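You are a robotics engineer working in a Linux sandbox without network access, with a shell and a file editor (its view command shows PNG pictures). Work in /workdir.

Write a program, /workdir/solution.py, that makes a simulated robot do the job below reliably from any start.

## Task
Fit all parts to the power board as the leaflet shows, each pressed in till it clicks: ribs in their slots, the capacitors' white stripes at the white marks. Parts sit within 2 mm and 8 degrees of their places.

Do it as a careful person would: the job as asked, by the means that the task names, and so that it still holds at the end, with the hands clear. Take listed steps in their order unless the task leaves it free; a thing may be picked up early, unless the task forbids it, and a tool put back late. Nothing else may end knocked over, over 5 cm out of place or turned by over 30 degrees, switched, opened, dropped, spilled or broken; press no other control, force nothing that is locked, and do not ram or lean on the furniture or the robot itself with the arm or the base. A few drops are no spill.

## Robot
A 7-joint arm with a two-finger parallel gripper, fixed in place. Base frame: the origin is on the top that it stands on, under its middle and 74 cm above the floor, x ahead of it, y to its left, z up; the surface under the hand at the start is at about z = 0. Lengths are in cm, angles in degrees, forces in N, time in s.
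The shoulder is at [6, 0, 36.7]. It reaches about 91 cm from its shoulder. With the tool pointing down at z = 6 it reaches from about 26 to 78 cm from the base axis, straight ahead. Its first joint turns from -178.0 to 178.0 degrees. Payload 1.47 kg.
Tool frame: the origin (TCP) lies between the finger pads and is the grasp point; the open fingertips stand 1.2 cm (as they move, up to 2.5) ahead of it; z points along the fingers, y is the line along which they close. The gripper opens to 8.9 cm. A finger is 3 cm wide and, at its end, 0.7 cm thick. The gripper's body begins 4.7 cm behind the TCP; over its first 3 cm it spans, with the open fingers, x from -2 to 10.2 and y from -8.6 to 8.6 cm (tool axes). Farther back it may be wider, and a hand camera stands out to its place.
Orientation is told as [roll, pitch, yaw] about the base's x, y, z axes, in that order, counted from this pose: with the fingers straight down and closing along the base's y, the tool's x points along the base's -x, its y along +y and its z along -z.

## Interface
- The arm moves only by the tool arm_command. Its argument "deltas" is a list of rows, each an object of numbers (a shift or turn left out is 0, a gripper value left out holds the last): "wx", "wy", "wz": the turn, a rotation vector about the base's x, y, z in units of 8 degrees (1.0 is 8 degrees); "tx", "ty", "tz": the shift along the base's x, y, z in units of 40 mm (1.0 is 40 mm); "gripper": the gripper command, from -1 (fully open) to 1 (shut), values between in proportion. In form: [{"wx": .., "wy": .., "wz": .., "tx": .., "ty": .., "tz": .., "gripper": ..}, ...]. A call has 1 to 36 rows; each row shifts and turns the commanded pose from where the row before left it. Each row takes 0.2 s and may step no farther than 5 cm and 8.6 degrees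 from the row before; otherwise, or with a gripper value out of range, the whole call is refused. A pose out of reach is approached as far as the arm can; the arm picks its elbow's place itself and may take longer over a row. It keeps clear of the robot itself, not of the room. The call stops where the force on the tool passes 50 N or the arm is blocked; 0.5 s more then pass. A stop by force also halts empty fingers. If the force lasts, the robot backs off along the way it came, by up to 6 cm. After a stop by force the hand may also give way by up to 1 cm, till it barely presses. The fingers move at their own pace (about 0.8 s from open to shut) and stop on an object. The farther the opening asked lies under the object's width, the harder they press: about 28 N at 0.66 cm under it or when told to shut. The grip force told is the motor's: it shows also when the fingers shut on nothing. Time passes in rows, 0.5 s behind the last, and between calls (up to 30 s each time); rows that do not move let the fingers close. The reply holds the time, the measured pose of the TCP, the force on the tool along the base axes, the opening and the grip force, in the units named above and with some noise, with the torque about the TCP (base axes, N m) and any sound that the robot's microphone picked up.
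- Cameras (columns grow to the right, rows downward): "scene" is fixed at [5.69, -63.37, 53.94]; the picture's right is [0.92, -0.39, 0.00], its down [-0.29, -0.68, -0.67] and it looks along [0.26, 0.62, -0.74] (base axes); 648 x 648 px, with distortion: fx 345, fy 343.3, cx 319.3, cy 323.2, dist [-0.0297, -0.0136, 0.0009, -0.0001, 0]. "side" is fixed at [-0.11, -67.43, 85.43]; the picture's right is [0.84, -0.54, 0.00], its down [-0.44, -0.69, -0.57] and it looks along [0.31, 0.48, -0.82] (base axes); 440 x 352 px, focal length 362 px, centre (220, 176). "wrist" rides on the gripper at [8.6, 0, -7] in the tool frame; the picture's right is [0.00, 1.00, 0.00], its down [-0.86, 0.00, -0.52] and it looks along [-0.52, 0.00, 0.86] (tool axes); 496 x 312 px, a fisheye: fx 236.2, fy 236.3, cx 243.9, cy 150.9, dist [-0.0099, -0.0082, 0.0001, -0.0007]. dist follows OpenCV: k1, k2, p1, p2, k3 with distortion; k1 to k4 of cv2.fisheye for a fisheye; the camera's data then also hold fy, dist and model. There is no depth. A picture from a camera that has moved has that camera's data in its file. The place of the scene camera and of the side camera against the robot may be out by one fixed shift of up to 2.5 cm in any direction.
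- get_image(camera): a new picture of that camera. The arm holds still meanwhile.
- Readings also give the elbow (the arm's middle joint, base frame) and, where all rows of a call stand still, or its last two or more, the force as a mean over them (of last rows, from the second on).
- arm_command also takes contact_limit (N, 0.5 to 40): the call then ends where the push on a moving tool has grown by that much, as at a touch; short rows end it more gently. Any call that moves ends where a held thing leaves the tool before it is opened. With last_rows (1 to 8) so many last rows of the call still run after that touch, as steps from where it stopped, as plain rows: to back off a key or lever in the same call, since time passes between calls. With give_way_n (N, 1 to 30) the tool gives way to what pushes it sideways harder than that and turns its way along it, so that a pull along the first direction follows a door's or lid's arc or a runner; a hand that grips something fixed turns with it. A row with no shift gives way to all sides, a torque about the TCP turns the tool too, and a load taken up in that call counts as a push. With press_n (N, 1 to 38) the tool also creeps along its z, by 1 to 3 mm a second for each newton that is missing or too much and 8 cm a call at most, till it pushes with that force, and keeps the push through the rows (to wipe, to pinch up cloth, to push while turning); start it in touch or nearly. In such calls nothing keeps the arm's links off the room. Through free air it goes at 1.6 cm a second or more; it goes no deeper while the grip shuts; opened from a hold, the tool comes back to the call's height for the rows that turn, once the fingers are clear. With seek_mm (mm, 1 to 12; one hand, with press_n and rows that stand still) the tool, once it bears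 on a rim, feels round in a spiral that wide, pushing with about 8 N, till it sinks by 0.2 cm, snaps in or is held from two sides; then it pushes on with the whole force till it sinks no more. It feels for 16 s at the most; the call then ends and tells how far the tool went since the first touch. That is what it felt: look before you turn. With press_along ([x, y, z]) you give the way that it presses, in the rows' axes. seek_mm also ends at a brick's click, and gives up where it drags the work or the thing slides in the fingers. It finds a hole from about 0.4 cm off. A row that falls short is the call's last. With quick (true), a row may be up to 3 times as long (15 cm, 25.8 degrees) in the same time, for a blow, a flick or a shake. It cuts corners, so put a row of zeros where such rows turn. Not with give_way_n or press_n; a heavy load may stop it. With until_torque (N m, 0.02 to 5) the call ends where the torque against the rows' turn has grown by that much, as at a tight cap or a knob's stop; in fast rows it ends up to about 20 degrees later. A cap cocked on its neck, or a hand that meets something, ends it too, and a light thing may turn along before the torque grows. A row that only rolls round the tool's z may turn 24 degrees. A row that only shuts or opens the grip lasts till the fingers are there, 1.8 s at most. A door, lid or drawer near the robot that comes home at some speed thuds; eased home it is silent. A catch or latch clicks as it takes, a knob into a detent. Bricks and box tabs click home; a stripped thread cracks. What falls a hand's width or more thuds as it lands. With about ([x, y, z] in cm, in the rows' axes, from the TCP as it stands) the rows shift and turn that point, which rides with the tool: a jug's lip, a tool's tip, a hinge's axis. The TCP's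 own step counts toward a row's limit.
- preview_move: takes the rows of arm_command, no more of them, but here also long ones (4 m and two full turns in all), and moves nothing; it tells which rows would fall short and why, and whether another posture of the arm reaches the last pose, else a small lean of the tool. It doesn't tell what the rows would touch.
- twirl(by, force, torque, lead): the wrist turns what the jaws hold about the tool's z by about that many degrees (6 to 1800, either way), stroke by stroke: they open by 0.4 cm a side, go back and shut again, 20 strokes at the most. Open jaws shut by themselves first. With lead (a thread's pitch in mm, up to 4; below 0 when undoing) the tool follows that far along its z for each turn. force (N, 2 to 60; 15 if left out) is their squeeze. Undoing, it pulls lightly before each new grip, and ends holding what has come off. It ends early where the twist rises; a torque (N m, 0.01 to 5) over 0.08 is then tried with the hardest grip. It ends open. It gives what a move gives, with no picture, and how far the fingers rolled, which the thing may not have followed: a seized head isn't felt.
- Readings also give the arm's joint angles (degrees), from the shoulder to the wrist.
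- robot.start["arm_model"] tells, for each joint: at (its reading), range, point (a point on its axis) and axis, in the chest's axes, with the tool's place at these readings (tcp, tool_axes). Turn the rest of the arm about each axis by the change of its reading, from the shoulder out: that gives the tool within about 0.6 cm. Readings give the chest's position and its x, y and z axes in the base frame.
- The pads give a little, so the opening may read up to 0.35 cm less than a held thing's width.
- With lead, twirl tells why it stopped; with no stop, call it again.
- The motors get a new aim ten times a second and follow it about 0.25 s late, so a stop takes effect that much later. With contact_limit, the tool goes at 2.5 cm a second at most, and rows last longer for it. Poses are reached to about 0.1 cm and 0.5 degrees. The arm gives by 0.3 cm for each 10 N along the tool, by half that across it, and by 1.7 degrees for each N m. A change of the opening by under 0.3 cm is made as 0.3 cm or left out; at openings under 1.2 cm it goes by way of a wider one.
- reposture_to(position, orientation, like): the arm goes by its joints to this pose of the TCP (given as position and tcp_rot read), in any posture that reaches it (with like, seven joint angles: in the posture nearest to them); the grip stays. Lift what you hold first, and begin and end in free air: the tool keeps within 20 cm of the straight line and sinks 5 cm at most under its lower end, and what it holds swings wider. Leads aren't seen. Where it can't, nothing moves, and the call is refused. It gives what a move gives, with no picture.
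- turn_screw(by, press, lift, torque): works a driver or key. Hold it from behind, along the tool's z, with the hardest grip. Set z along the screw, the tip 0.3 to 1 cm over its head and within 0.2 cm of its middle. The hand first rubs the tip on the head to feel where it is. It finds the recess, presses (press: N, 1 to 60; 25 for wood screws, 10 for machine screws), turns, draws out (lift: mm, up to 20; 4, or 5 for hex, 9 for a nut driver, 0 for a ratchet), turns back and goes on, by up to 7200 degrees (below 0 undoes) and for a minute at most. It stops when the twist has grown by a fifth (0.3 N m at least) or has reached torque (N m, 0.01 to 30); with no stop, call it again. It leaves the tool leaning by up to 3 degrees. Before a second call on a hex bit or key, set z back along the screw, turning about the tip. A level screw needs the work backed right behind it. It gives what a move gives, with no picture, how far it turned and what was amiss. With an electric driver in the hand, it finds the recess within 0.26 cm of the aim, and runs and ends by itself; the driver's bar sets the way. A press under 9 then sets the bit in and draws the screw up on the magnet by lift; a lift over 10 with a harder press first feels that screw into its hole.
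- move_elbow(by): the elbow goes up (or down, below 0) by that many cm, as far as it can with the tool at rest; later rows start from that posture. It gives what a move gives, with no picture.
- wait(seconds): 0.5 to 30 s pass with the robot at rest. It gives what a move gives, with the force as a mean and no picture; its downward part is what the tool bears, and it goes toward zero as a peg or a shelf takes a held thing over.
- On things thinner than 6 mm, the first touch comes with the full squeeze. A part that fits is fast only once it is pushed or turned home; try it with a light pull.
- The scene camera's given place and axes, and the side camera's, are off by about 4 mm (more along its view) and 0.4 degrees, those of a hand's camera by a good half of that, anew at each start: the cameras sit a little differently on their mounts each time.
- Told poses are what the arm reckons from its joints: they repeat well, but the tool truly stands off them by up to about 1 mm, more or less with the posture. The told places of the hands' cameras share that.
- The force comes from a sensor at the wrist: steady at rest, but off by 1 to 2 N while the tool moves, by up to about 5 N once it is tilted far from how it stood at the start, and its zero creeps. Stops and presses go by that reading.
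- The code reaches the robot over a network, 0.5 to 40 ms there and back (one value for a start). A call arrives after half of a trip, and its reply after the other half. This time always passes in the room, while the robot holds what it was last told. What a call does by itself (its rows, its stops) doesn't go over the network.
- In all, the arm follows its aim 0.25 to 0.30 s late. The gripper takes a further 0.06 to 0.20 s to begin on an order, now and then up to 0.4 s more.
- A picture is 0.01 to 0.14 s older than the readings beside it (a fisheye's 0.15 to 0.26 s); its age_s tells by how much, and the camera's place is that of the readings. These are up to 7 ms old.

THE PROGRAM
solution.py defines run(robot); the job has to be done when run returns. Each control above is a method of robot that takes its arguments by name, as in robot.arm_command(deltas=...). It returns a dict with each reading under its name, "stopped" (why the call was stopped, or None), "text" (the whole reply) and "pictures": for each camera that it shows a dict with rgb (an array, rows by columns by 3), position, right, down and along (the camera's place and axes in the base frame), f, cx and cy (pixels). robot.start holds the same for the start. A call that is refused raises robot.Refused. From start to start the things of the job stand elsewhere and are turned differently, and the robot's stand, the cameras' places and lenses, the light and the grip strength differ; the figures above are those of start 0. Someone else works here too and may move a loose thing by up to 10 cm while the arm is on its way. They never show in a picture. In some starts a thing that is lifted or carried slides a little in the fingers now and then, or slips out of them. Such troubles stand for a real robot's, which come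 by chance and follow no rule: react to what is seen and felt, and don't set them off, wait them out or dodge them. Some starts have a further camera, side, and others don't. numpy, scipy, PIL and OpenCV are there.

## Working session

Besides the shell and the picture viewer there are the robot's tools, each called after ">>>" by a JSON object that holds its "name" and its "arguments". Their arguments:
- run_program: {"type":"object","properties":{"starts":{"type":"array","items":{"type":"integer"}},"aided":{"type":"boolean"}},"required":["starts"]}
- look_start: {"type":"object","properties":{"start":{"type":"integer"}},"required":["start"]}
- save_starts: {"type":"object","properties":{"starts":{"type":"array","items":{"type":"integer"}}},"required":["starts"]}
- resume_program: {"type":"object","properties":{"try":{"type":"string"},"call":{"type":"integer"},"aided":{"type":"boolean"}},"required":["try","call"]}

Start 0 reads:
time_s: 0.0
position: [33.5, -24.5, 31.72]
tcp_rot: [0.0, 0.0, 0.0]
contact_force: [0.0, 0.0, 0.0]
ft_torque: [0.0, 0.0, 0.0]
gripper_width: 8.88
grip_force: 0.2
joint angles: [-50.3, -19.0, 8.0, 137.7, 3.0, 61.2, 135.8]
elbow: [3.59, 4.0, 66.12]
chest position: [0.0, -0.0, 36.69]
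chest axes: [[1.0, 0.0, 0.0], [0.0, 1.0, 0.0], [0.0, 0.0, 1.0]]
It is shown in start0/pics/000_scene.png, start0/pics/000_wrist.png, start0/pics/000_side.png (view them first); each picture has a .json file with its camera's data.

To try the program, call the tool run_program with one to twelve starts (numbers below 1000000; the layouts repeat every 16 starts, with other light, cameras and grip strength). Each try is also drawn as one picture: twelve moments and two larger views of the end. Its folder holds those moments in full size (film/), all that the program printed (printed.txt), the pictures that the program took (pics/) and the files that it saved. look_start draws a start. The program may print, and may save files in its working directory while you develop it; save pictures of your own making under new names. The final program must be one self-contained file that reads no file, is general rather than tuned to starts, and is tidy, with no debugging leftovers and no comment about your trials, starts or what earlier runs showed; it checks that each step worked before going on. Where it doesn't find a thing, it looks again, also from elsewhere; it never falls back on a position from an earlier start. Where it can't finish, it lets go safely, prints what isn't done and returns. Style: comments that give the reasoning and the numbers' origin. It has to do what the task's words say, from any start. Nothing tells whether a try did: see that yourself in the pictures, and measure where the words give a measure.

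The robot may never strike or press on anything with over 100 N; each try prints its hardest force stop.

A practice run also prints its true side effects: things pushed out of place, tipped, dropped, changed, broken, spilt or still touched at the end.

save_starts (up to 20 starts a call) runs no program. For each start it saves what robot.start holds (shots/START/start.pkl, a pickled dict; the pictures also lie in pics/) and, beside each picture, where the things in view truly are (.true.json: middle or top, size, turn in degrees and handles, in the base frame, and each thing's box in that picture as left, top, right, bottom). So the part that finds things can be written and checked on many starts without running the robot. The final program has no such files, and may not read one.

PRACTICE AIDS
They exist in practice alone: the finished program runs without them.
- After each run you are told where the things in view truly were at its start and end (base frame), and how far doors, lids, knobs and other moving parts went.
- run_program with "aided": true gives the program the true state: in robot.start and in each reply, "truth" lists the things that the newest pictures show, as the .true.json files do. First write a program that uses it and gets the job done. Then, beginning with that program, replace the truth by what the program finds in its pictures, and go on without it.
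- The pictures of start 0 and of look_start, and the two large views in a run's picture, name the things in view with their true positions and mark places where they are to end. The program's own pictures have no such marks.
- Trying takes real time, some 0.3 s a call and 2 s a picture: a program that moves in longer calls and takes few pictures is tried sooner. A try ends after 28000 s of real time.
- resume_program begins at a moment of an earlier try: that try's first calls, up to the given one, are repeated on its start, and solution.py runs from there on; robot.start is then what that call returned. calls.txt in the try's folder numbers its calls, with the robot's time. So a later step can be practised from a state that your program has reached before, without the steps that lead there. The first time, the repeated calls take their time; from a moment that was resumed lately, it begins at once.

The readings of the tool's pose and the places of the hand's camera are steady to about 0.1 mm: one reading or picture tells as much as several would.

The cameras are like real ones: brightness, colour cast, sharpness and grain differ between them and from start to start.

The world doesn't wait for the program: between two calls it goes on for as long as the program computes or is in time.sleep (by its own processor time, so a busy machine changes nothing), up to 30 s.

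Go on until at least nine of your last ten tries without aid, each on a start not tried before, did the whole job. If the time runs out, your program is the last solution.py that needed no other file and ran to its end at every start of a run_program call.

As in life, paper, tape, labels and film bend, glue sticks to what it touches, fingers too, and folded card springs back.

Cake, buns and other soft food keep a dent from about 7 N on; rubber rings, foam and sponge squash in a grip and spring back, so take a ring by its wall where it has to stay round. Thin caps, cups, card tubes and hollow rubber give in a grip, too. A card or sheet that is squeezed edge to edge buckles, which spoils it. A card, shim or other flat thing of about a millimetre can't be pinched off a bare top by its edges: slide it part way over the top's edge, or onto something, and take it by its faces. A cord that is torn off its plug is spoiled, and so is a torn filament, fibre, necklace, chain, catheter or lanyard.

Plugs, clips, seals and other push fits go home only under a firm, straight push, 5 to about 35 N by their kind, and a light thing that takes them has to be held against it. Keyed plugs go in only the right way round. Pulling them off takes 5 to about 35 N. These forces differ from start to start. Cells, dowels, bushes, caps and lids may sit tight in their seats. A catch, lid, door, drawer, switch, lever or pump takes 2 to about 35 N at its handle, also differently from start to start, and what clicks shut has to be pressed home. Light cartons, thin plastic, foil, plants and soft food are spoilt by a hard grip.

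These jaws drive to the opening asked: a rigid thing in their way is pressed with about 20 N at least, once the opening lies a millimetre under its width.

```bash
cd /workdir; ls -laR . | head -50; for f in start0/pics/*.json; do echo $f; cat $f; echo; done; nproc; free -g; python3 -c "import cv2, numpy, scipy; print(cv2.__version__, numpy.__version__, scipy.__version__)"
```

```text
.:
total 16
drwxr-xr-x  4 agent agent 4096 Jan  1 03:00 .
drwxr-xr-x 22 root  root  4096 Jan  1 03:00 ..
drwxr-xr-x  2 agent agent 4096 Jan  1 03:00 pics
drwxr-xr-x  3 agent agent 4096 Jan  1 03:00 start0

./pics:
total 8
drwxr-xr-x 2 agent agent 4096 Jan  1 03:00 .
drwxr-xr-x 4 agent agent 4096 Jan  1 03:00 ..

./start0:
total 12
drwxr-xr-x 3 agent agent 4096 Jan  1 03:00 .
drwxr-xr-x 4 agent agent 4096 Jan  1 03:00 ..
drwxr-xr-x 2 agent agent 4096 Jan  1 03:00 pics

./start0/pics:
total 1168
drwxr-xr-x 2 agent agent   4096 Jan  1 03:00 .
drwxr-xr-x 3 agent agent   4096 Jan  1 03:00 ..
-rw-r--r-- 1 agent agent    271 Jan  1  1970 000_scene.json
-rw-r--r-- 1 agent agent 647369 Jan  1  1970 000_scene.png
-rw-r--r-- 1 agent agent    194 Jan  1  1970 000_side.json
-rw-r--r-- 1 agent agent 263762 Jan  1  1970 000_side.png
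-rw-r--r-- 1 agent agent    267 Jan  1  1970 000_wrist.json
-rw-r--r-- 1 agent agent 256004 Jan  1  1970 000_wrist.png
start0/pics/000_scene.json
{"position": [5.69, -63.37, 53.94], "right": [0.9197, -0.3926, 0.0], "down": [-0.29, -0.6794, -0.6741], "along": [0.2647, 0.62, -0.7387], "f": 345.0, "cx": 319.3, "cy": 323.2, "fy": 343.3, "dist": [-0.0297, -0.0136, 0.0009, -0.0001, 0], "model": "radial", "age_s": 0.091}
start0/pics/000_side.json
{"position": [-0.11, -67.43, 85.43], "right": [0.841, -0.541, 0.0], "down": [-0.4434, -0.6893, -0.5729], "along": [0.3099, 0.4818, -0.8196], "f": 362.5, "cx": 220.0, "cy": 176.0, "age_s": 0.099}
start0/pics/000_wrist.json
{"position": [25.01, -24.52, 38.65], "right": [-0.0008, 1.0, 0.0013], "down": [0.8568, 0.0, 0.5156], "along": [0.5156, 0.0015, -0.8568], "f": 236.2, "cx": 243.9, "cy": 150.9, "fy": 236.3, "dist": [-0.0099, -0.0082, 0.0001, -0.0007], "model": "fisheye", "age_s": 0.21}
2
               total        used        free      shared  buff/cache   available
Mem:               3           0           3           0           0           3
Swap:              0           0           0
4.12.0 2.3.5 1.16.1
```

View /workdir/start0/pics/000_scene.png

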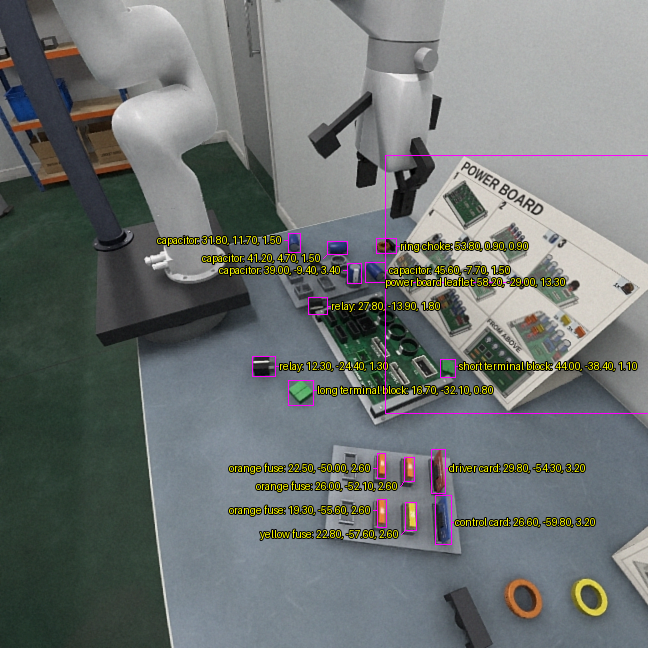

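View /workdir/start0/pics/000_wrist.png

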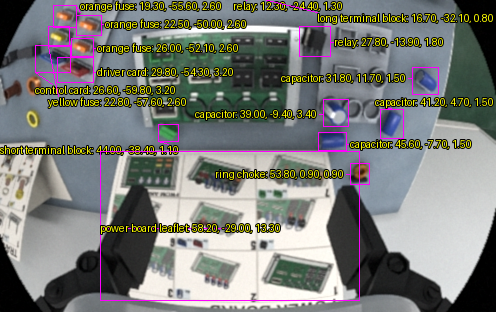

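View /workdir/start0/pics/000_side.png

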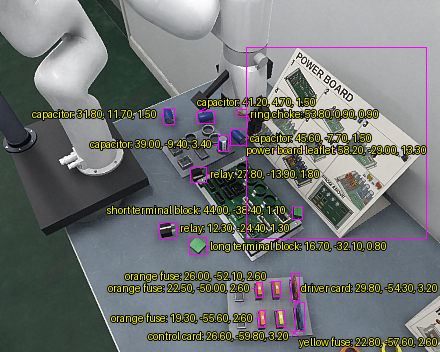

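>>> {"name": "save_starts", "arguments": {"starts": [0,1,2,3,4,5,6,7,8,9,10,11,12,13,14,15]}}

```text
shots/0: start.pkl, pics/000_scene.true.json, pics/000_wrist.true.json, pics/000_side.true.json
shots/1: start.pkl, pics/000_scene.true.json, pics/000_wrist.true.json, pics/000_side.true.json
shots/2: start.pkl, pics/000_scene.true.json, pics/000_wrist.true.json, pics/000_side.true.json
shots/3: start.pkl, pics/000_scene.true.json, pics/000_wrist.true.json, pics/000_side.true.json
shots/4: start.pkl, pics/000_scene.true.json, pics/000_wrist.true.json, pics/000_side.true.json
shots/5: start.pkl, pics/000_scene.true.json, pics/000_wrist.true.json, pics/000_side.true.json
shots/6: start.pkl, pics/000_scene.true.json, pics/000_wrist.true.json, pics/000_side.true.json
shots/7: start.pkl, pics/000_scene.true.json, pics/000_wrist.true.json, pics/000_side.true.json
shots/8: start.pkl, pics/000_scene.true.json, pics/000_wrist.true.json, pics/000_side.true.json
shots/9: start.pkl, pics/000_scene.true.json, pics/000_wrist.true.json, pics/000_side.true.json
shots/10: start.pkl, pics/000_scene.true.json, pics/000_wrist.true.json, pics/000_side.true.json
shots/11: start.pkl, pics/000_scene.true.json, pics/000_wrist.true.json, pics/000_side.true.json
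shots/12: start.pkl, pics/000_scene.true.json, pics/000_wrist.true.json, pics/000_side.true.json
shots/13: start.pkl, pics/000_scene.true.json, pics/000_wrist.true.json, pics/000_side.true.json
shots/14: start.pkl, pics/000_scene.true.json, pics/000_wrist.true.json, pics/000_side.true.json
shots/15: start.pkl, pics/000_scene.true.json, pics/000_wrist.true.json, pics/000_side.true.json
```

```bash
cd /workdir; ls -la shots/0 shots/0/pics; cat shots/0/pics/000_scene.true.json; echo; python3 -c "
import pickle
d=pickle.load(open('shots/0/start.pkl','rb'))
for k,v in d.items():
    if k=='pictures':
        for c,p in v.items(): print(c,{a:(b if a!='rgb' else b.shape) for a,b in p.items()})
    else: print(k,v)
"
```

```text
shots/0:
total 2156
drwxr-xr-x  3 agent agent    4096 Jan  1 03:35 .
drwxr-xr-x 18 agent agent    4096 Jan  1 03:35 ..
drwxr-xr-x  2 agent agent    4096 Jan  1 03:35 pics
-rw-r--r--  1 agent agent 2191862 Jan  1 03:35 start.pkl

shots/0/pics:
total 1152
drwxr-xr-x 2 agent agent   4096 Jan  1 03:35 .
drwxr-xr-x 3 agent agent   4096 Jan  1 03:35 ..
-rw-r--r-- 1 agent agent    271 Jan  1  1970 000_scene.json
-rw-r--r-- 1 agent agent 659309 Jan  1  1970 000_scene.png
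-rw-r--r-- 1 agent agent   2605 Jan  1  1970 000_scene.true.json
-rw-r--r-- 1 agent agent    194 Jan  1  1970 000_side.json
-rw-r--r-- 1 agent agent 248839 Jan  1  1970 000_side.png
-rw-r--r-- 1 agent agent   2604 Jan  1  1970 000_side.true.json
-rw-r--r-- 1 agent agent    267 Jan  1  1970 000_wrist.json
-rw-r--r-- 1 agent agent 234953 Jan  1  1970 000_wrist.png
-rw-r--r-- 1 agent agent   2576 Jan  1  1970 000_wrist.true.json
{"time_s": 0.0, "things": [{"name": "capacitor", "centre": [31.8, 11.7, 1.5], "size": [3.0, 3.0, 5.0], "yaw": 72.0, "tilt": 90, "foot_top_z": [0.0, 3.0], "box": [288, 233, 300, 252]}, {"name": "capacitor", "centre": [45.6, -7.7, 1.5], "size": [3.0, 3.0, 5.0], "yaw": 94.0, "tilt": 90, "foot_top_z": [0.0, 3.0], "box": [365, 262, 385, 282]}, {"name": "capacitor", "centre": [39.0, -9.4, 3.4], "size": [3.0, 3.0, 5.0], "yaw": -15.0, "tilt": 0, "foot_top_z": [0.9, 5.9], "box": [347, 263, 361, 283]}, {"name": "capacitor", "centre": [41.2, 4.7, 1.5], "size": [3.0, 3.0, 5.0], "yaw": 167.0, "tilt": 90, "foot_top_z": [0.0, 3.0], "box": [327, 241, 347, 254]}, {"name": "ring choke", "centre": [53.8, 0.9, 0.9], "size": [3.8, 2.0, 4.8], "yaw": -88.0, "tilt": 93, "foot_top_z": [-0.2, 2.1], "box": [376, 238, 396, 253]}, {"name": "relay", "centre": [12.3, -24.4, 1.3], "size": [2.8, 2.6, 3.8], "yaw": -110.0, "tilt": 90, "foot_top_z": [0.0, 2.6], "box": [252, 356, 275, 376]}, {"name": "relay", "centre": [27.8, -13.9, 1.8], "size": [2.8, 2.6, 3.8], "yaw": -102.0, "tilt": 90, "foot_top_z": [0.0, 3.6], "box": [308, 297, 327, 314]}, {"name": "control card", "centre": [26.6, -59.8, 3.2], "size": [5.2, 0.9, 4.6], "yaw": -120.0, "tilt": 0, "foot_top_z": [0.9, 5.5], "box": [435, 495, 451, 544]}, {"name": "driver card", "centre": [29.8, -54.3, 3.2], "size": [5.2, 0.9, 4.6], "yaw":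 -120.0, "tilt": 0, "foot_top_z": [0.9, 5.5], "box": [431, 449, 445, 493]}, {"name": "orange fuse", "centre": [26.0, -52.1, 2.6], "size": [2.9, 0.8, 3.4], "yaw": -120.0, "tilt": 2, "foot_top_z": [0.9, 4.3], "box": [404, 457, 414, 481]}, {"name": "orange fuse", "centre": [19.3, -55.6, 2.6], "size": [2.9, 0.8, 3.4], "yaw": -120.0, "tilt": 2, "foot_top_z": [0.9, 4.3], "box": [377, 499, 386, 527]}, {"name": "yellow fuse", "centre": [22.8, -57.6, 2.6], "size": [2.9, 0.8, 3.4], "yaw": -120.0, "tilt": 2, "foot_top_z": [0.9, 4.3], "box": [405, 502, 416, 530]}, {"name": "orange fuse", "centre": [22.5, -50.0, 2.6], "size": [2.9, 0.8, 3.4], "yaw": -120.0, "tilt": 2, "foot_top_z": [0.9, 4.3], "box": [377, 453, 385, 478]}, {"name": "short terminal block", "centre": [44.0, -38.4, 1.1], "size": [2.2, 1.5, 3.0], "yaw": 140.0, "tilt": 97, "foot_top_z": [0.0, 2.2], "box": [440, 359, 455, 377]}, {"name": "long terminal block", "centre": [16.7, -32.1, 0.8], "size": [3.3, 1.5, 3.0], "yaw": 107.0, "tilt": 90, "foot_top_z": [0.0, 1.5], "box": [288, 380, 313, 405]}, {"name": "power board leaflet", "centre": [58.2, -29.0, 13.3], "size": [42.0, 19.3, 26.5], "yaw": -90.0, "tilt": 0, "foot_top_z": [0.0, 26.5], "box": [385, 155, 663, 413]}]}
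stopped None
text time_s: 0.0
position: [33.5, -24.5, 31.72]
tcp_rot: [0.0, 0.0, 0.0]
contact_force: [0.0, 0.0, 0.0]
ft_torque: [0.0, 0.0, 0.0]
gripper_width: 8.88
grip_force: 0.2
joint angles: [-50.3, -19.0, 8.0, 137.7, 3.0, 61.2, 135.8]
elbow: [3.59, 4.0, 66.12]
chest position: [0.0, -0.0, 36.69]
chest axes: [[1.0, 0.0, 0.0], [0.0, 1.0, 0.0], [0.0, 0.0, 1.0]]
time_s 0.0
position [33.5, -24.5, 31.72]
tcp_rot [0.0, 0.0, 0.0]
contact_force [0.0, 0.0, 0.0]
ft_torque [0.0, 0.0, 0.0]
gripper_width 8.88
grip_force 0.2
joint angles [-50.3, -19.0, 8.0, 137.7, 3.0, 61.2, 135.8]
elbow [3.59, 4.0, 66.12]
chest position [0.0, -0.0, 36.69]
chest axes [[1.0, 0.0, 0.0], [0.0, 1.0, 0.0], [0.0, 0.0, 1.0]]
scene {'position': array([  5.69, -63.37,  53.94]), 'right': array([ 0.9197, -0.3926,  0.    ]), 'down': array([-0.29  , -0.6794, -0.6741]), 'along': array([ 0.2647,  0.62  , -0.7387]), 'f': 345.0, 'cx': 319.3, 'cy': 323.2, 'fy': 343.3, 'dist': array([-0.0297, -0.0136,  0.0009, -0.0001,  0.    ]), 'model': 'radial', 'age_s': 0.091, 'rgb': (648, 648, 3)}
wrist {'position': array([ 25.01, -24.52,  38.65]), 'right': array([-8.0e-04,  1.0e+00,  1.3e-03]), 'down': array([0.8568, 0.    , 0.5156]), 'along': array([ 0.5156,  0.0015, -0.8568]), 'f': 236.2, 'cx': 243.9, 'cy': 150.9, 'fy': 236.3, 'dist': array([-0.0099, -0.0082,  0.0001, -0.0007]), 'model': 'fisheye', 'age_s': 0.21, 'rgb': (312, 496, 3)}
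side {'position': array([ -0.11, -67.43,  85.43]), 'right': array([ 0.841, -0.541,  0.   ]), 'down': array([-0.4434, -0.6893, -0.5729]), 'along': array([ 0.3099,  0.4818, -0.8196]), 'f': 362.5, 'cx': 220.0, 'cy': 176.0, 'age_s': 0.099, 'rgb': (352, 440, 3)}
arm_model {'at': [-50.34, -19.04, 7.97, 137.67, 2.99, 61.23, 135.77], 'range': [[-175.0, 175.0], [-116.0, 118.0], [-175.0, 175.0], [-3.0, 181.0], [-175.0, 175.0], [-95.0, 178.0], [-175.0, 175.0]], 'point': [[6.0, 0.0, 0.0], [6.0, 0.0, 0.0], [-0.1, 7.36, 27.7], [3.6, 4.04, 29.4], [28.06, -19.21, 19.7], [28.06, -19.21, 19.7], [33.51, -24.51, 10.0]], 'axis': [[0.0, 0.0, 1.0], [0.7698, 0.6383, 0.0], [-0.2083, 0.2512, 0.9453], [0.6787, 0.733, -0.0452], [0.6282, -0.6114, -0.4812], [0.6976, 0.7165, 0.0004], [0.0004, 0.0003, -1.0]], 'slides': [False, False, False, False, False, False, False], 'tcp': [33.51, -24.51, -4.98], 'tool_axes': [[-1.0, 0.0002, -0.0004], [0.0002, 1.0, 0.0003], [0.0004, 0.0003, -1.0]]}
```

```bash
cd /workdir; python3 -c "
import json,pickle
for s in range(16):
    d=pickle.load(open(f'shots/{s}/start.pkl','rb'))
    print('START',s,d['position'],d['tcp_rot'],list(d['pictures']), d['pictures']['scene']['position'], d['pictures']['scene']['rgb'].shape, d['pictures']['wrist']['rgb'].shape, d['pictures']['wrist']['f'])
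    seen={}
    for c in ['scene','wrist','side']:
        try: t=json.load(open(f'shots/{s}/pics/000_{c}.true.json'))
        except: continue
        for x in t['things']:
            seen[(x['name'],tuple(x['centre']))]=x
    for k,x in sorted(seen.items()):
        print('   ',x['name'],x['centre'],x['size'],x['yaw'],x['tilt'],x['foot_top_z'], {a:b for a,b in x.items() if a not in ('name','centre','size','yaw','tilt','foot_top_z','box')} or '')
"
```

```text
START 0 [33.5, -24.5, 31.72] [0.0, 0.0, 0.0] ['scene', 'wrist', 'side'] [  5.69 -63.37  53.94] (648, 648, 3) (312, 496, 3) 236.2
    capacitor [31.8, 11.7, 1.5] [3.0, 3.0, 5.0] 72.0 90 [0.0, 3.0] 
    capacitor [39.0, -9.4, 3.4] [3.0, 3.0, 5.0] -15.0 0 [0.9, 5.9] 
    capacitor [41.2, 4.7, 1.5] [3.0, 3.0, 5.0] 167.0 90 [0.0, 3.0] 
    capacitor [45.6, -7.7, 1.5] [3.0, 3.0, 5.0] 94.0 90 [0.0, 3.0] 
    control card [26.6, -59.8, 3.2] [5.2, 0.9, 4.6] -120.0 0 [0.9, 5.5] 
    driver card [29.8, -54.3, 3.2] [5.2, 0.9, 4.6] -120.0 0 [0.9, 5.5] 
    long terminal block [16.7, -32.1, 0.8] [3.3, 1.5, 3.0] 107.0 90 [0.0, 1.5] 
    orange fuse [19.3, -55.6, 2.6] [2.9, 0.8, 3.4] -120.0 2 [0.9, 4.3] 
    orange fuse [22.5, -50.0, 2.6] [2.9, 0.8, 3.4] -120.0 2 [0.9, 4.3] 
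    orange fuse [26.0, -52.1, 2.6] [2.9, 0.8, 3.4] -120.0 2 [0.9, 4.3] 
    power board leaflet [58.2, -29.0, 13.3] [42.0, 19.3, 26.5] -90.0 0 [0.0, 26.5] 
    relay [12.3, -24.4, 1.3] [2.8, 2.6, 3.8] -110.0 90 [0.0, 2.6] 
    relay [27.8, -13.9, 1.8] [2.8, 2.6, 3.8] -102.0 90 [0.0, 3.6] 
    ring choke [53.8, 0.9, 0.9] [3.8, 2.0, 4.8] -88.0 93 [-0.2, 2.1] 
    short terminal block [44.0, -38.4, 1.1] [2.2, 1.5, 3.0] 140.0 97 [0.0, 2.2] 
    yellow fuse [22.8, -57.6, 2.6] [2.9, 0.8, 3.4] -120.0 2 [0.9, 4.3] 
START 1 [49.0, 3.25, 29.24] [0.0, 0.0, -0.1] ['scene', 'wrist', 'side'] [  6.13 -48.8   53.83] (648, 648, 3) (312, 496, 3) 236.2
    capacitor [42.7, -18.3, 1.5] [3.0, 3.0, 5.0] 123.0 90 [0.0, 3.0] 
    capacitor [46.9, 5.3, 1.5] [3.0, 3.0, 5.0] 160.0 90 [-0.6, 3.6] 
    capacitor [48.6, 0.7, 1.5] [3.0, 3.0, 5.0] -70.0 90 [-0.2, 3.2] 
    capacitor [54.4, -17.1, 1.5] [3.0, 3.0, 5.0] -5.0 90 [0.0, 3.0] 
    control card [12.1, -47.9, 3.2] [5.2, 0.9, 4.6] -112.0 0 [0.9, 5.5] 
    driver card [14.6, -42.0, 3.2] [5.2, 0.9, 4.6] -112.0 0 [0.9, 5.5] 
    kitting block [38.8, -2.1, 1.3] [13.2, 18.4, 2.6] -136.0 0 [0.0, 2.6] 
    long terminal block [27.6, -34.6, 1.1] [3.3, 1.5, 3.0] -131.0 77 [0.0, 2.2] 
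    orange fuse [4.3, -44.7, 2.6] [2.9, 0.8, 3.4] -112.0 2 [0.9, 4.3] 
    orange fuse [6.8, -38.8, 2.6] [2.9, 0.8, 3.4] -112.0 2 [0.9, 4.3] 
    orange fuse [10.5, -40.3, 2.6] [2.9, 0.8, 3.4] -112.0 2 [0.9, 4.3] 
    relay [23.6, -5.3, 1.3] [2.8, 2.6, 3.8] -45.0 90 [0.0, 2.6] 
    relay [56.5, -6.0, 1.3] [2.8, 2.6, 3.8] 100.0 90 [0.0, 2.6] 
    ring choke [30.1, 5.1, 1.4] [3.8, 2.0, 4.8] -157.0 104 [-0.4, 3.1] 
    short terminal block [10.9, -15.2, 0.8] [2.2, 1.5, 3.0] 11.0 90 [0.0, 1.5] 
    yellow fuse [8.0, -46.2, 2.6] [2.9, 0.8, 3.4] -112.0 2 [0.9, 4.3] 
START 2 [47.44, 3.18, 31.26] [0.0, 0.0, -0.1] ['scene', 'wrist', 'side'] [ 22.68 -48.7   69.7 ] (648, 648, 3) (312, 496, 3) 236.2
    capacitor [48.6, -51.8, 1.5] [3.0, 3.0, 5.0] -178.0 90 [-0.2, 3.2] 
    capacitor [48.6, -47.0, 1.5] [3.0, 3.0, 5.0] -125.0 90 [-0.6, 3.6] 
    capacitor [54.2, -17.5, 1.5] [3.0, 3.0, 5.0] 87.0 90 [0.0, 3.0] 
    capacitor [65.6, -43.0, 1.5] [3.0, 3.0, 5.0] 20.0 90 [0.0, 3.0] 
    control card [-1.1, -30.2, 3.2] [5.2, 0.9, 4.6] 153.0 0 [0.9, 5.5] 
    driver card [4.7, -33.1, 3.2] [5.2, 0.9, 4.6] 153.0 0 [0.9, 5.5] 
    long terminal block [22.2, -18.5, 0.8] [3.3, 1.5, 3.0] -92.0 90 [0.0, 1.5] 
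    orange fuse [2.8, -22.7, 2.6] [2.9, 0.8, 3.4] 153.0 2 [0.9, 4.3] 
    orange fuse [6.7, -29.2, 2.6] [2.9, 0.8, 3.4] 153.0 2 [0.9, 4.3] 
    orange fuse [8.5, -25.6, 2.6] [2.9, 0.8, 3.4] 153.0 2 [0.9, 4.3] 
    relay [35.5, -15.0, 1.3] [2.8, 2.6, 3.8] -170.0 90 [0.0, 2.6] 
    relay [36.1, -24.6, 1.6] [2.8, 2.6, 3.8] 81.0 88 [0.0, 3.3] 
    ring choke [63.4, -51.9, 0.9] [3.8, 2.0, 4.8] -81.0 93 [-0.2, 2.1] 
    short terminal block [-3.4, -24.9, 1.3] [2.2, 1.5, 3.0] -99.0 109 [0.0, 2.6] 
    yellow fuse [0.9, -26.3, 2.6] [2.9, 0.8, 3.4] 153.0 2 [0.9, 4.3] 
START 3 [24.33, 29.08, 25.46] [0.0, -0.1, 0.1] ['scene', 'wrist', 'side'] [39.26 63.87 53.89] (648, 648, 3) (312, 496, 3) 236.2
    capacitor [19.5, 65.7, 3.4] [3.0, 3.0, 5.0] -94.0 0 [0.9, 5.9] 
    capacitor [30.6, 76.3, 1.5] [3.0, 3.0, 5.0] 61.0 90 [0.0, 3.0] 
    capacitor [39.7, 62.9, 1.5] [3.0, 3.0, 5.0] 93.0 90 [0.0, 3.0] 
    capacitor [50.3, 67.6, 1.5] [3.0, 3.0, 5.0] -11.0 90 [0.0, 3.0] 
    control card [32.0, 13.7, 3.2] [5.2, 0.9, 4.6] -90.0 0 [0.9, 5.5] 
    driver card [32.0, 20.1, 3.2] [5.2, 0.9, 4.6] -90.0 0 [0.9, 5.5] 
    kitting block [25.5, 16.9, 1.4] [13.2, 18.4, 2.8] -90.0 0 [0.0, 2.8] 
    long terminal block [21.3, 37.6, 0.8] [3.3, 1.5, 3.0] -114.0 90 [0.0, 1.5] 
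    orange fuse [23.6, 13.7, 2.6] [2.9, 0.8, 3.4] -90.0 2 [0.9, 4.3] 
    orange fuse [23.6, 20.1, 2.6] [2.9, 0.8, 3.4] -90.0 2 [0.9, 4.3] 
    orange fuse [27.6, 20.1, 2.6] [2.9, 0.8, 3.4] -90.0 2 [0.9, 4.3] 
    relay [22.0, 57.6, 3.0] [2.8, 2.6, 3.8] 40.0 0 [1.1, 4.9] 
    relay [24.3, 47.6, 1.6] [2.8, 2.6, 3.8] 153.0 85 [-0.1, 3.3] 
    ring choke [44.8, 51.5, 0.9] [3.8, 2.0, 4.8] -22.0 93 [-0.2, 2.1] 
    short terminal block [18.3, 29.2, 0.8] [2.2, 1.5, 3.0] -63.0 90 [0.0, 1.5] 
    yellow fuse [27.6, 13.7, 2.6] [2.9, 0.8, 3.4] -90.0 2 [0.9, 4.3] 
START 4 [34.07, -32.06, 35.64] [0.0, 0.0, 0.1] ['scene', 'wrist', 'side'] [  5.87 -49.74  69.69] (648, 648, 3) (312, 496, 3) 236.2
    capacitor [47.0, -40.1, 2.2] [3.0, 3.0, 5.0] 77.0 98 [0.1, 4.3] 
    capacitor [54.8, -39.0, 3.4] [3.0, 3.0, 5.0] 125.0 0 [0.9, 5.9] 
    capacitor [59.0, -32.8, 3.4] [3.0, 3.0, 5.0] 150.0 0 [0.9, 5.9] 
    capacitor [67.6, -45.0, 1.5] [3.0, 3.0, 5.0] 167.0 90 [0.0, 3.0] 
    control card [-0.8, -41.2, 3.2] [5.2, 0.9, 4.6] 164.0 0 [0.9, 5.5] 
    driver card [5.4, -43.0, 3.2] [5.2, 0.9, 4.6] 164.0 0 [0.9, 5.5] 
    long terminal block [26.4, -44.8, 0.8] [3.3, 1.5, 3.0] -73.0 90 [0.0, 1.5] 
    orange fuse [1.6, -33.1, 2.6] [2.9, 0.8, 3.4] 164.0 2 [0.9, 4.3] 
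    orange fuse [6.6, -38.8, 2.6] [2.9, 0.8, 3.4] 164.0 2 [0.9, 4.3] 
    orange fuse [7.8, -34.9, 2.6] [2.9, 0.8, 3.4] 164.0 2 [0.9, 4.3] 
    power board leaflet [31.0, -58.2, 13.3] [42.0, 19.3, 26.5] 180.0 0 [0.0, 26.5] 
    relay [45.5, -18.4, 1.3] [2.8, 2.6, 3.8] -137.0 90 [0.0, 2.6] 
    relay [69.2, -33.2, 1.3] [2.8, 2.6, 3.8] -43.0 90 [0.0, 2.6] 
    ring choke [38.6, -17.8, 0.9] [3.8, 2.0, 4.8] -180.0 93 [-0.2, 2.1] 
    short terminal block [23.7, -24.7, 0.8] [2.2, 1.5, 3.0] -89.0 90 [0.0, 1.5] 
    yellow fuse [0.5, -37.0, 2.6] [2.9, 0.8, 3.4] 164.0 2 [0.9, 4.3] 
START 5 [44.13, 30.04, 34.89] [-0.1, 0.1, -0.1] ['scene', 'wrist', 'side'] [22.88 48.51 53.91] (648, 648, 3) (312, 496, 3) 236.2
    capacitor [60.3, 22.7, 3.4] [3.0, 3.0, 5.0] -58.0 0 [0.9, 5.9] 
    capacitor [71.5, 38.6, 1.5] [3.0, 3.0, 5.0] 6.0 90 [-0.1, 3.1] 
    capacitor [73.6, 24.8, 1.5] [3.0, 3.0, 5.0] 71.0 90 [0.0, 3.0] 
    capacitor [80.5, 29.2, 1.5] [3.0, 3.0, 5.0] -56.0 90 [0.0, 3.0] 
    control card [29.4, -18.4, 3.2] [5.2, 0.9, 4.6] -126.0 0 [0.9, 5.5] 
    driver card [33.2, -13.2, 3.2] [5.2, 0.9, 4.6] -126.0 0 [0.9, 5.5] 
    kitting block [58.6, 30.0, 1.3] [13.2, 18.4, 2.6] -133.0 0 [0.0, 2.6] 
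    long terminal block [26.6, 1.0, 0.8] [3.3, 1.5, 3.0] -8.0 90 [0.0, 1.5] 
    orange fuse [22.6, -13.5, 2.6] [2.9, 0.8, 3.4] -126.0 2 [0.9, 4.3] 
    orange fuse [26.3, -8.3, 2.6] [2.9, 0.8, 3.4] -126.0 2 [0.9, 4.3] 
    orange fuse [29.5, -10.6, 2.6] [2.9, 0.8, 3.4] -126.0 2 [0.9, 4.3] 
    relay [32.0, 10.7, 1.3] [2.8, 2.6, 3.8] 101.0 90 [0.0, 2.6] 
    relay [38.9, 25.5, 1.3] [2.8, 2.6, 3.8] 171.0 90 [0.0, 2.6] 
    ring choke [55.3, 17.4, 1.2] [3.8, 2.0, 4.8] 57.0 97 [-0.4, 2.9] 
    short terminal block [29.1, 15.9, 0.8] [2.2, 1.5, 3.0] -26.0 90 [0.0, 1.5] 
    yellow fuse [25.8, -15.8, 2.6] [2.9, 0.8, 3.4] -126.0 2 [0.9, 4.3] 
START 6 [7.13, -38.16, 27.25] [0.1, 0.0, 0.2] ['scene', 'wrist', 'side'] [ 39.56 -48.93  69.52] (648, 648, 3) (312, 496, 3) 236.2
    capacitor [53.4, -45.5, 1.5] [3.0, 3.0, 5.0] -71.0 90 [-0.5, 3.5] 
    capacitor [66.1, -50.9, 1.5] [3.0, 3.0, 5.0] -19.0 90 [0.0, 3.0] 
    capacitor [71.7, -44.4, 1.5] [3.0, 3.0, 5.0] 17.0 90 [0.0, 3.0] 
    capacitor [76.5, -32.4, 1.5] [3.0, 3.0, 5.0] -45.0 90 [0.0, 3.0] 
    control card [10.8, -30.5, 3.2] [5.2, 0.9, 4.6] -153.0 0 [0.9, 5.5] 
    copper winding [-6.5, -31.3, 0.7] [4.2, 4.2, 1.4] -180.0 0 [0.0, 1.4] 
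    driver card [16.5, -27.7, 3.2] [5.2, 0.9, 4.6] -153.0 0 [0.9, 5.5] 
    long terminal block [4.2, -56.7, 0.8] [3.3, 1.5, 3.0] -5.0 90 [0.0, 1.5] 
    orange fuse [7.0, -23.0, 2.6] [2.9, 0.8, 3.4] -153.0 2 [0.9, 4.3] 
    orange fuse [12.7, -20.1, 2.6] [2.9, 0.8, 3.4] -153.0 2 [0.9, 4.3] 
    orange fuse [14.5, -23.7, 2.6] [2.9, 0.8, 3.4] -153.0 2 [0.9, 4.3] 
    relay [44.5, -20.7, 1.3] [2.8, 2.6, 3.8] -83.0 90 [0.0, 2.6] 
    relay [65.9, -21.7, 1.6] [2.8, 2.6, 3.8] 12.0 65 [-0.4, 3.6] 
    ring choke [54.4, -22.7, 1.5] [3.8, 2.0, 4.8] -147.0 109 [-0.4, 3.4] 
    short terminal block [17.1, -31.3, 1.4] [2.2, 1.5, 3.0] 79.0 103 [0.0, 2.8] 
    yellow fuse [8.8, -26.6, 2.6] [2.9, 0.8, 3.4] -153.0 2 [0.9, 4.3] 
START 7 [35.68, -32.56, 29.66] [0.0, 0.0, 0.0] ['scene', 'wrist', 'side'] [  6.18 -49.37  53.62] (648, 648, 3) (312, 496, 3) 236.2
    capacitor [47.3, -45.0, 1.5] [3.0, 3.0, 5.0] -34.0 90 [0.0, 3.0] 
    capacitor [56.6, -47.3, 1.5] [3.0, 3.0, 5.0] -171.0 90 [0.0, 3.0] 
    capacitor [61.9, -54.2, 1.5] [3.0, 3.0, 5.0] 148.0 90 [0.0, 3.0] 
    capacitor [71.7, -31.2, 1.5] [3.0, 3.0, 5.0] -15.0 90 [0.0, 3.0] 
    control card [-1.3, -33.8, 3.2] [5.2, 0.9, 4.6] 162.0 0 [0.9, 5.5] 
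    driver card [4.8, -35.8, 3.2] [5.2, 0.9, 4.6] 162.0 0 [0.9, 5.5] 
    long terminal block [12.4, -27.7, 1.3] [3.3, 1.5, 3.0] 94.0 105 [0.0, 2.6] 
    orange fuse [1.3, -25.8, 2.6] [2.9, 0.8, 3.4] 162.0 2 [0.9, 4.3] 
    orange fuse [6.2, -31.5, 2.6] [2.9, 0.8, 3.4] 162.0 2 [0.9, 4.3] 
    orange fuse [7.4, -27.7, 2.6] [2.9, 0.8, 3.4] 162.0 2 [0.9, 4.3] 
    power board leaflet [31.0, -58.2, 13.3] [42.0, 19.3, 26.5] 180.0 0 [0.0, 26.5] 
    relay [55.0, -19.9, 1.3] [2.8, 2.6, 3.8] -87.0 90 [0.0, 2.6] 
    relay [65.8, -18.5, 1.3] [2.8, 2.6, 3.8] 2.0 90 [0.0, 2.6] 
    ring choke [64.7, -41.2, 0.9] [3.8, 2.0, 4.8] -173.0 93 [-0.2, 2.1] 
    short terminal block [20.3, -44.6, 0.8] [2.2, 1.5, 3.0] 163.0 90 [0.0, 1.5] 
    yellow fuse [0.1, -29.6, 2.6] [2.9, 0.8, 3.4] 162.0 2 [0.9, 4.3] 
START 8 [43.7, -15.29, 30.02] [-0.1, -0.1, 0.0] ['scene', 'wrist', 'side'] [  5.67 -48.18  54.11] (648, 648, 3) (312, 496, 3) 236.2
    capacitor [65.6, 29.0, 1.5] [3.0, 3.0, 5.0] -23.0 90 [0.0, 3.0] 
    capacitor [65.9, -1.2, 1.5] [3.0, 3.0, 5.0] -46.0 90 [-0.3, 3.2] 
    capacitor [73.6, 19.1, 1.5] [3.0, 3.0, 5.0] -173.0 90 [0.0, 3.0] 
    capacitor [81.2, 6.5, 1.5] [3.0, 3.0, 5.0] 100.0 90 [0.0, 3.0] 
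    control card [25.7, -20.3, 3.2] [5.2, 0.9, 4.6] -132.0 0 [0.9, 5.5] 
    driver card [30.0, -15.6, 3.2] [5.2, 0.9, 4.6] -132.0 0 [0.9, 5.5] 
    long terminal block [58.2, -6.1, 0.8] [3.3, 1.5, 3.0] -25.0 90 [0.0, 1.5] 
    orange fuse [19.4, -14.7, 2.6] [2.9, 0.8, 3.4] -132.0 2 [0.9, 4.3] 
    orange fuse [23.7, -9.9, 2.6] [2.9, 0.8, 3.4] -132.0 2 [0.9, 4.3] 
    orange fuse [26.7, -12.6, 2.6] [2.9, 0.8, 3.4] -132.0 2 [0.9, 4.3] 
    power board leaflet [62.0, -20.5, 13.3] [42.0, 19.3, 26.5] -135.0 0 [0.0, 26.5] 
    relay [39.2, 26.1, 1.3] [2.8, 2.6, 3.8] -140.0 90 [0.0, 2.6] 
    relay [42.8, 12.9, 1.3] [2.8, 2.6, 3.8] -24.0 90 [0.0, 2.6] 
    ring choke [32.3, 2.5, 0.9] [3.8, 2.0, 4.8] 99.0 93 [-0.2, 2.1] 
    short terminal block [36.6, -21.9, 0.8] [2.2, 1.5, 3.0] -141.0 90 [0.0, 1.5] 
    yellow fuse [22.4, -17.3, 2.6] [2.9, 0.8, 3.4] -132.0 2 [0.9, 4.3] 
START 9 [11.79, 40.25, 25.82] [0.0, 0.0, 0.1] ['scene', 'wrist', 'side'] [21.39 64.22 69.44] (648, 648, 3) (312, 496, 3) 236.2
    capacitor [25.4, 69.7, 1.5] [3.0, 3.0, 5.0] -100.0 90 [0.0, 3.0] 
    capacitor [32.1, 66.6, 1.5] [3.0, 3.0, 5.0] 57.0 90 [0.0, 3.0] 
    capacitor [35.0, 46.2, 1.5] [3.0, 3.0, 5.0] -90.0 90 [-0.6, 3.6] 
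    capacitor [39.0, 54.8, 3.4] [3.0, 3.0, 5.0] -145.0 0 [0.9, 5.9] 
    control card [37.6, 4.7, 3.2] [5.2, 0.9, 4.6] -97.0 0 [0.9, 5.5] 
    driver card [38.4, 11.0, 3.2] [5.2, 0.9, 4.6] -97.0 0 [0.9, 5.5] 
    kitting block [32.8, 54.8, 1.3] [13.2, 18.4, 2.6] -90.0 0 [0.0, 2.6] 
    long terminal block [41.2, -5.6, 0.8] [3.3, 1.5, 3.0] -28.0 90 [0.0, 1.5] 
    orange fuse [29.2, 5.7, 2.6] [2.9, 0.8, 3.4] -97.0 2 [0.9, 4.3] 
    orange fuse [30.0, 12.1, 2.6] [2.9, 0.8, 3.4] -97.0 2 [0.9, 4.3] 
    orange fuse [34.0, 11.6, 2.6] [2.9, 0.8, 3.4] -97.0 2 [0.9, 4.3] 
    relay [12.8, 57.0, 1.3] [2.8, 2.6, 3.8] -53.0 90 [0.0, 2.6] 
    relay [19.4, 39.2, 1.3] [2.8, 2.6, 3.8] -68.0 90 [0.0, 2.6] 
    ring choke [22.3, 28.9, 0.9] [3.8, 2.0, 4.8] 89.0 93 [-0.2, 2.1] 
    short terminal block [22.5, 19.5, 0.8] [2.2, 1.5, 3.0] -173.0 90 [0.0, 1.5] 
    yellow fuse [33.2, 5.2, 2.6] [2.9, 0.8, 3.4] -97.0 2 [0.9, 4.3] 
START 10 [30.57, 24.37, 27.58] [0.0, 0.0, 0.0] ['scene', 'wrist', 'side'] [  6.38 -48.56  70.17] (648, 648, 3) (312, 496, 3) 236.2
    capacitor [70.7, 13.7, 1.5] [3.0, 3.0, 5.0] 19.0 90 [-0.3, 3.2] 
    capacitor [72.7, 17.6, 1.9] [3.0, 3.0, 5.0] -6.0 75 [-0.4, 4.2] 
    capacitor [79.4, 35.3, 1.5] [3.0, 3.0, 5.0] -138.0 90 [-0.2, 3.2] 
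    capacitor [81.7, 16.4, 1.5] [3.0, 3.0, 5.0] 94.0 90 [0.0, 3.0] 
    control card [30.0, -10.8, 3.2] [5.2, 0.9, 4.6] -128.0 0 [0.9, 5.5] 
    driver card [33.9, -5.7, 3.2] [5.2, 0.9, 4.6] -128.0 0 [0.9, 5.5] 
    kitting block [26.8, -4.3, 1.4] [13.2, 18.4, 2.8] -128.0 0 [0.0, 2.8] 
    long terminal block [33.3, 6.3, 1.1] [3.3, 1.5, 3.0] 122.0 90 [0.0, 2.1] 
    orange fuse [23.3, -5.6, 2.6] [2.9, 0.8, 3.4] -128.0 2 [0.9, 4.3] 
    orange fuse [27.2, -0.5, 2.6] [2.9, 0.8, 3.4] -128.0 2 [0.9, 4.3] 
    orange fuse [30.4, -3.0, 2.6] [2.9, 0.8, 3.4] -128.0 2 [0.9, 4.3] 
    relay [44.7, 32.4, 1.3] [2.8, 2.6, 3.8] 83.0 90 [0.0, 2.6] 
    relay [46.5, 23.3, 1.3] [2.8, 2.6, 3.8] -166.0 90 [0.0, 2.6] 
    ring choke [58.6, 20.7, 1.7] [3.8, 2.0, 4.8] 24.0 93 [0.4, 3.0] 
    short terminal block [38.1, 19.1, 0.8] [2.2, 1.5, 3.0] 29.0 90 [0.0, 1.5] 
    yellow fuse [26.5, -8.1, 2.6] [2.9, 0.8, 3.4] -128.0 2 [0.9, 4.3] 
START 11 [41.86, 4.67, 31.89] [0.0, 0.0, 0.1] ['scene', 'wrist', 'side'] [ 22.99 -48.41  54.04] (648, 648, 3) (312, 496, 3) 236.2
    capacitor [58.6, -44.6, 1.5] [3.0, 3.0, 5.0] -178.0 90 [0.0, 3.0] 
    capacitor [63.2, -27.4, 3.4] [3.0, 3.0, 5.0] 134.0 0 [0.9, 5.9] 
    capacitor [75.1, -23.4, 1.5] [3.0, 3.0, 5.0] -10.0 90 [0.0, 3.0] 
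    capacitor [76.4, -37.1, 1.5] [3.0, 3.0, 5.0] -64.0 90 [0.0, 3.0] 
    control card [11.4, -26.6, 3.2] [5.2, 0.9, 4.6] 164.0 0 [0.9, 5.5] 
    driver card [17.5, -28.4, 3.2] [5.2, 0.9, 4.6] 164.0 0 [0.9, 5.5] 
    long terminal block [29.6, -11.5, 0.8] [3.3, 1.5, 3.0] 23.0 90 [0.0, 1.5] 
    orange fuse [13.7, -18.5, 2.6] [2.9, 0.8, 3.4] 164.0 2 [0.9, 4.3] 
    orange fuse [18.7, -24.1, 2.6] [2.9, 0.8, 3.4] 164.0 2 [0.9, 4.3] 
    orange fuse [19.9, -20.3, 2.6] [2.9, 0.8, 3.4] 164.0 2 [0.9, 4.3] 
    relay [47.7, -44.2, 1.6] [2.8, 2.6, 3.8] -124.0 84 [-0.1, 3.4] 
    relay [50.3, -19.1, 1.3] [2.8, 2.6, 3.8] -158.0 90 [0.0, 2.6] 
    ring choke [65.8, -40.1, 0.9] [3.8, 2.0, 4.8] 166.0 93 [-0.2, 2.1] 
    short terminal block [43.7, -15.7, 0.8] [2.2, 1.5, 3.0] -162.0 90 [0.0, 1.5] 
    yellow fuse [12.6, -22.4, 2.6] [2.9, 0.8, 3.4] 164.0 2 [0.9, 4.3] 
START 12 [41.49, 33.69, 36.03] [0.0, 0.0, 0.0] ['scene', 'wrist', 'side'] [22.71 49.03 53.82] (648, 648, 3) (312, 496, 3) 236.2
    capacitor [14.1, 30.2, 3.4] [3.0, 3.0, 5.0] -20.0 0 [0.9, 5.9] 
    capacitor [15.1, 56.3, 1.5] [3.0, 3.0, 5.0] 73.0 90 [0.0, 3.0] 
    capacitor [22.8, 37.6, 2.1] [3.0, 3.0, 5.0] 49.0 105 [0.0, 4.2] 
    capacitor [23.6, 45.2, 1.5] [3.0, 3.0, 5.0] 41.0 90 [-0.5, 3.6] 
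    control card [64.6, 32.5, 3.2] [5.2, 0.9, 4.6] 4.0 0 [0.9, 5.5] 
    driver card [58.2, 32.1, 3.2] [5.2, 0.9, 4.6] 4.0 0 [0.9, 5.5] 
    long terminal block [72.8, 27.0, 0.8] [3.3, 1.5, 3.0] 105.0 90 [0.0, 1.5] 
    orange fuse [58.5, 27.6, 2.6] [2.9, 0.8, 3.4] 4.0 2 [0.9, 4.3] 
    orange fuse [58.8, 23.6, 2.6] [2.9, 0.8, 3.4] 4.0 2 [0.9, 4.3] 
    orange fuse [65.2, 24.1, 2.6] [2.9, 0.8, 3.4] 4.0 2 [0.9, 4.3] 
    power board leaflet [46.4, 55.0, 13.3] [42.0, 19.3, 26.5] 2.0 0 [0.0, 26.5] 
    relay [23.9, 31.2, 1.7] [2.8, 2.6, 3.8] -21.0 94 [0.0, 3.4] 
    relay [34.4, 21.2, 1.3] [2.8, 2.6, 3.8] -179.0 90 [0.0, 2.6] 
    ring choke [25.8, 14.8, 0.9] [3.8, 2.0, 4.8] -171.0 93 [-0.2, 2.1] 
    short terminal block [57.0, 15.6, 1.4] [2.2, 1.5, 3.0] 175.0 62 [0.0, 2.9] 
    yellow fuse [64.9, 28.1, 2.6] [2.9, 0.8, 3.4] 4.0 2 [0.9, 4.3] 
START 13 [45.91, 5.76, 33.8] [0.0, 0.0, 0.0] ['scene', 'wrist', 'side'] [  6.35 -48.8   54.5 ] (648, 648, 3) (312, 496, 3) 236.2
    capacitor [50.8, -39.5, 1.5] [3.0, 3.0, 5.0] -132.0 90 [0.0, 3.0] 
    capacitor [61.0, -32.1, 3.4] [3.0, 3.0, 5.0] -162.0 0 [0.9, 5.9] 
    capacitor [61.3, -25.9, 3.4] [3.0, 3.0, 5.0] 148.0 0 [0.9, 5.9] 
    capacitor [63.0, -44.3, 1.5] [3.0, 3.0, 5.0] -101.0 90 [0.0, 3.0] 
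    control card [5.2, -36.4, 3.2] [5.2, 0.9, 4.6] -175.0 0 [0.9, 5.5] 
    driver card [11.6, -35.9, 3.2] [5.2, 0.9, 4.6] -175.0 0 [0.9, 5.5] 
    long terminal block [16.1, -7.9, 0.8] [3.3, 1.5, 3.0] -103.0 90 [0.0, 1.5] 
    orange fuse [4.5, -28.0, 2.6] [2.9, 0.8, 3.4] -175.0 2 [0.9, 4.3] 
    orange fuse [10.8, -27.5, 2.6] [2.9, 0.8, 3.4] -175.0 2 [0.9, 4.3] 
    orange fuse [11.2, -31.5, 2.6] [2.9, 0.8, 3.4] -175.0 2 [0.9, 4.3] 
    relay [71.6, -9.0, 1.3] [2.8, 2.6, 3.8] 11.0 90 [0.0, 2.6] 
    relay [76.4, -16.0, 1.3] [2.8, 2.6, 3.8] 108.0 90 [0.0, 2.6] 
    ring choke [71.0, -36.3, 0.9] [3.8, 2.0, 4.8] -88.0 93 [-0.2, 2.1] 
    short terminal block [32.0, -14.5, 0.8] [2.2, 1.5, 3.0] 42.0 90 [0.0, 1.5] 
    yellow fuse [4.8, -32.0, 2.6] [2.9, 0.8, 3.4] -175.0 2 [0.9, 4.3] 
START 14 [46.26, 1.89, 28.02] [0.0, -0.1, 0.0] ['scene', 'wrist', 'side'] [ 40.05 -48.54  53.7 ] (648, 648, 3) (312, 496, 3) 236.2
    capacitor [51.5, -42.0, 1.5] [3.0, 3.0, 5.0] 178.0 90 [-0.6, 3.6] 
    capacitor [57.9, -51.0, 1.5] [3.0, 3.0, 5.0] -86.0 90 [0.0, 3.0] 
    capacitor [59.0, -57.6, 1.5] [3.0, 3.0, 5.0] -27.0 90 [0.0, 3.0] 
    capacitor [72.7, -20.4, 1.5] [3.0, 3.0, 5.0] -10.0 90 [0.0, 3.0] 
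    control card [11.8, -33.1, 3.2] [5.2, 0.9, 4.6] 179.0 0 [0.9, 5.5] 
    driver card [18.2, -33.3, 3.2] [5.2, 0.9, 4.6] 179.0 0 [0.9, 5.5] 
    long terminal block [17.1, -37.6, 1.3] [3.3, 1.5, 3.0] 154.0 67 [0.0, 2.6] 
    orange fuse [12.0, -24.7, 2.6] [2.9, 0.8, 3.4] 179.0 2 [0.9, 4.3] 
    orange fuse [18.3, -28.8, 2.6] [2.9, 0.8, 3.4] 179.0 2 [0.9, 4.3] 
    orange fuse [18.4, -24.9, 2.6] [2.9, 0.8, 3.4] 179.0 2 [0.9, 4.3] 
    relay [54.1, -10.3, 1.3] [2.8, 2.6, 3.8] 154.0 90 [0.0, 2.6] 
    relay [60.2, -13.4, 1.3] [2.8, 2.6, 3.8] 39.0 90 [0.0, 2.6] 
    ring choke [31.2, -24.0, 0.9] [3.8, 2.0, 4.8] -74.0 93 [-0.2, 2.1] 
    short terminal block [28.0, -16.0, 0.8] [2.2, 1.5, 3.0] -173.0 90 [0.0, 1.5] 
    yellow fuse [11.9, -28.7, 2.6] [2.9, 0.8, 3.4] 179.0 2 [0.9, 4.3] 
START 15 [33.58, -38.28, 31.72] [0.0, 0.0, 0.0] ['scene', 'wrist', 'side'] [40.19 62.8  70.47] (648, 648, 3) (312, 496, 3) 236.2
    capacitor [51.2, -38.6, 1.5] [3.0, 3.0, 5.0] 0.0 90 [-0.4, 3.4] 
    capacitor [59.8, -39.0, 3.4] [3.0, 3.0, 5.0] 125.0 0 [0.9, 5.9] 
    capacitor [65.8, -52.0, 1.5] [3.0, 3.0, 5.0] 67.0 90 [0.0, 3.0] 
    capacitor [70.5, -28.7, 1.5] [3.0, 3.0, 5.0] 169.0 90 [0.0, 3.0] 
    control card [5.7, -38.8, 3.2] [5.2, 0.9, 4.6] 171.0 0 [0.9, 5.5] 
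    driver card [12.0, -39.8, 3.2] [5.2, 0.9, 4.6] 171.0 0 [0.9, 5.5] 
    long terminal block [23.0, -44.1, 1.1] [3.3, 1.5, 3.0] -179.0 77 [0.0, 2.1] 
    orange fuse [7.0, -30.5, 2.6] [2.9, 0.8, 3.4] 171.0 2 [0.9, 4.3] 
    orange fuse [12.7, -35.4, 2.6] [2.9, 0.8, 3.4] 171.0 2 [0.9, 4.3] 
    orange fuse [13.3, -31.4, 2.6] [2.9, 0.8, 3.4] 171.0 2 [0.9, 4.3] 
    power board leaflet [37.0, -56.8, 13.3] [42.0, 19.3, 26.5] -180.0 0 [0.0, 26.5] 
    relay [47.1, -10.9, 1.3] [2.8, 2.6, 3.8] 22.0 90 [0.0, 2.6] 
    relay [47.8, -21.4, 1.3] [2.8, 2.6, 3.8] -127.0 90 [0.0, 2.6] 
    ring choke [30.7, -20.0, 0.9] [3.8, 2.0, 4.8] 38.0 93 [-0.2, 2.1] 
    short terminal block [15.0, -23.9, 1.5] [2.2, 1.5, 3.0] 147.0 115 [0.0, 3.1] 
    yellow fuse [6.4, -34.4, 2.6] [2.9, 0.8, 3.4] 171.0 2 [0.9, 4.3] 
```

```bash
cd /workdir; mkdir -p v; python3 -c "
import cv2,numpy as np
for g in range(4):
    ims=[cv2.imread(f'shots/{s}/pics/000_scene.png') for s in range(g*4,g*4+4)]
    ims=[cv2.resize(i,(800,800),interpolation=cv2.INTER_CUBIC) for i in ims]
    cv2.imwrite(f'v/scenes{g}.png',np.vstack([np.hstack(ims[:2]),np.hstack(ims[2:])]))
"
```

```text
(no output)
```

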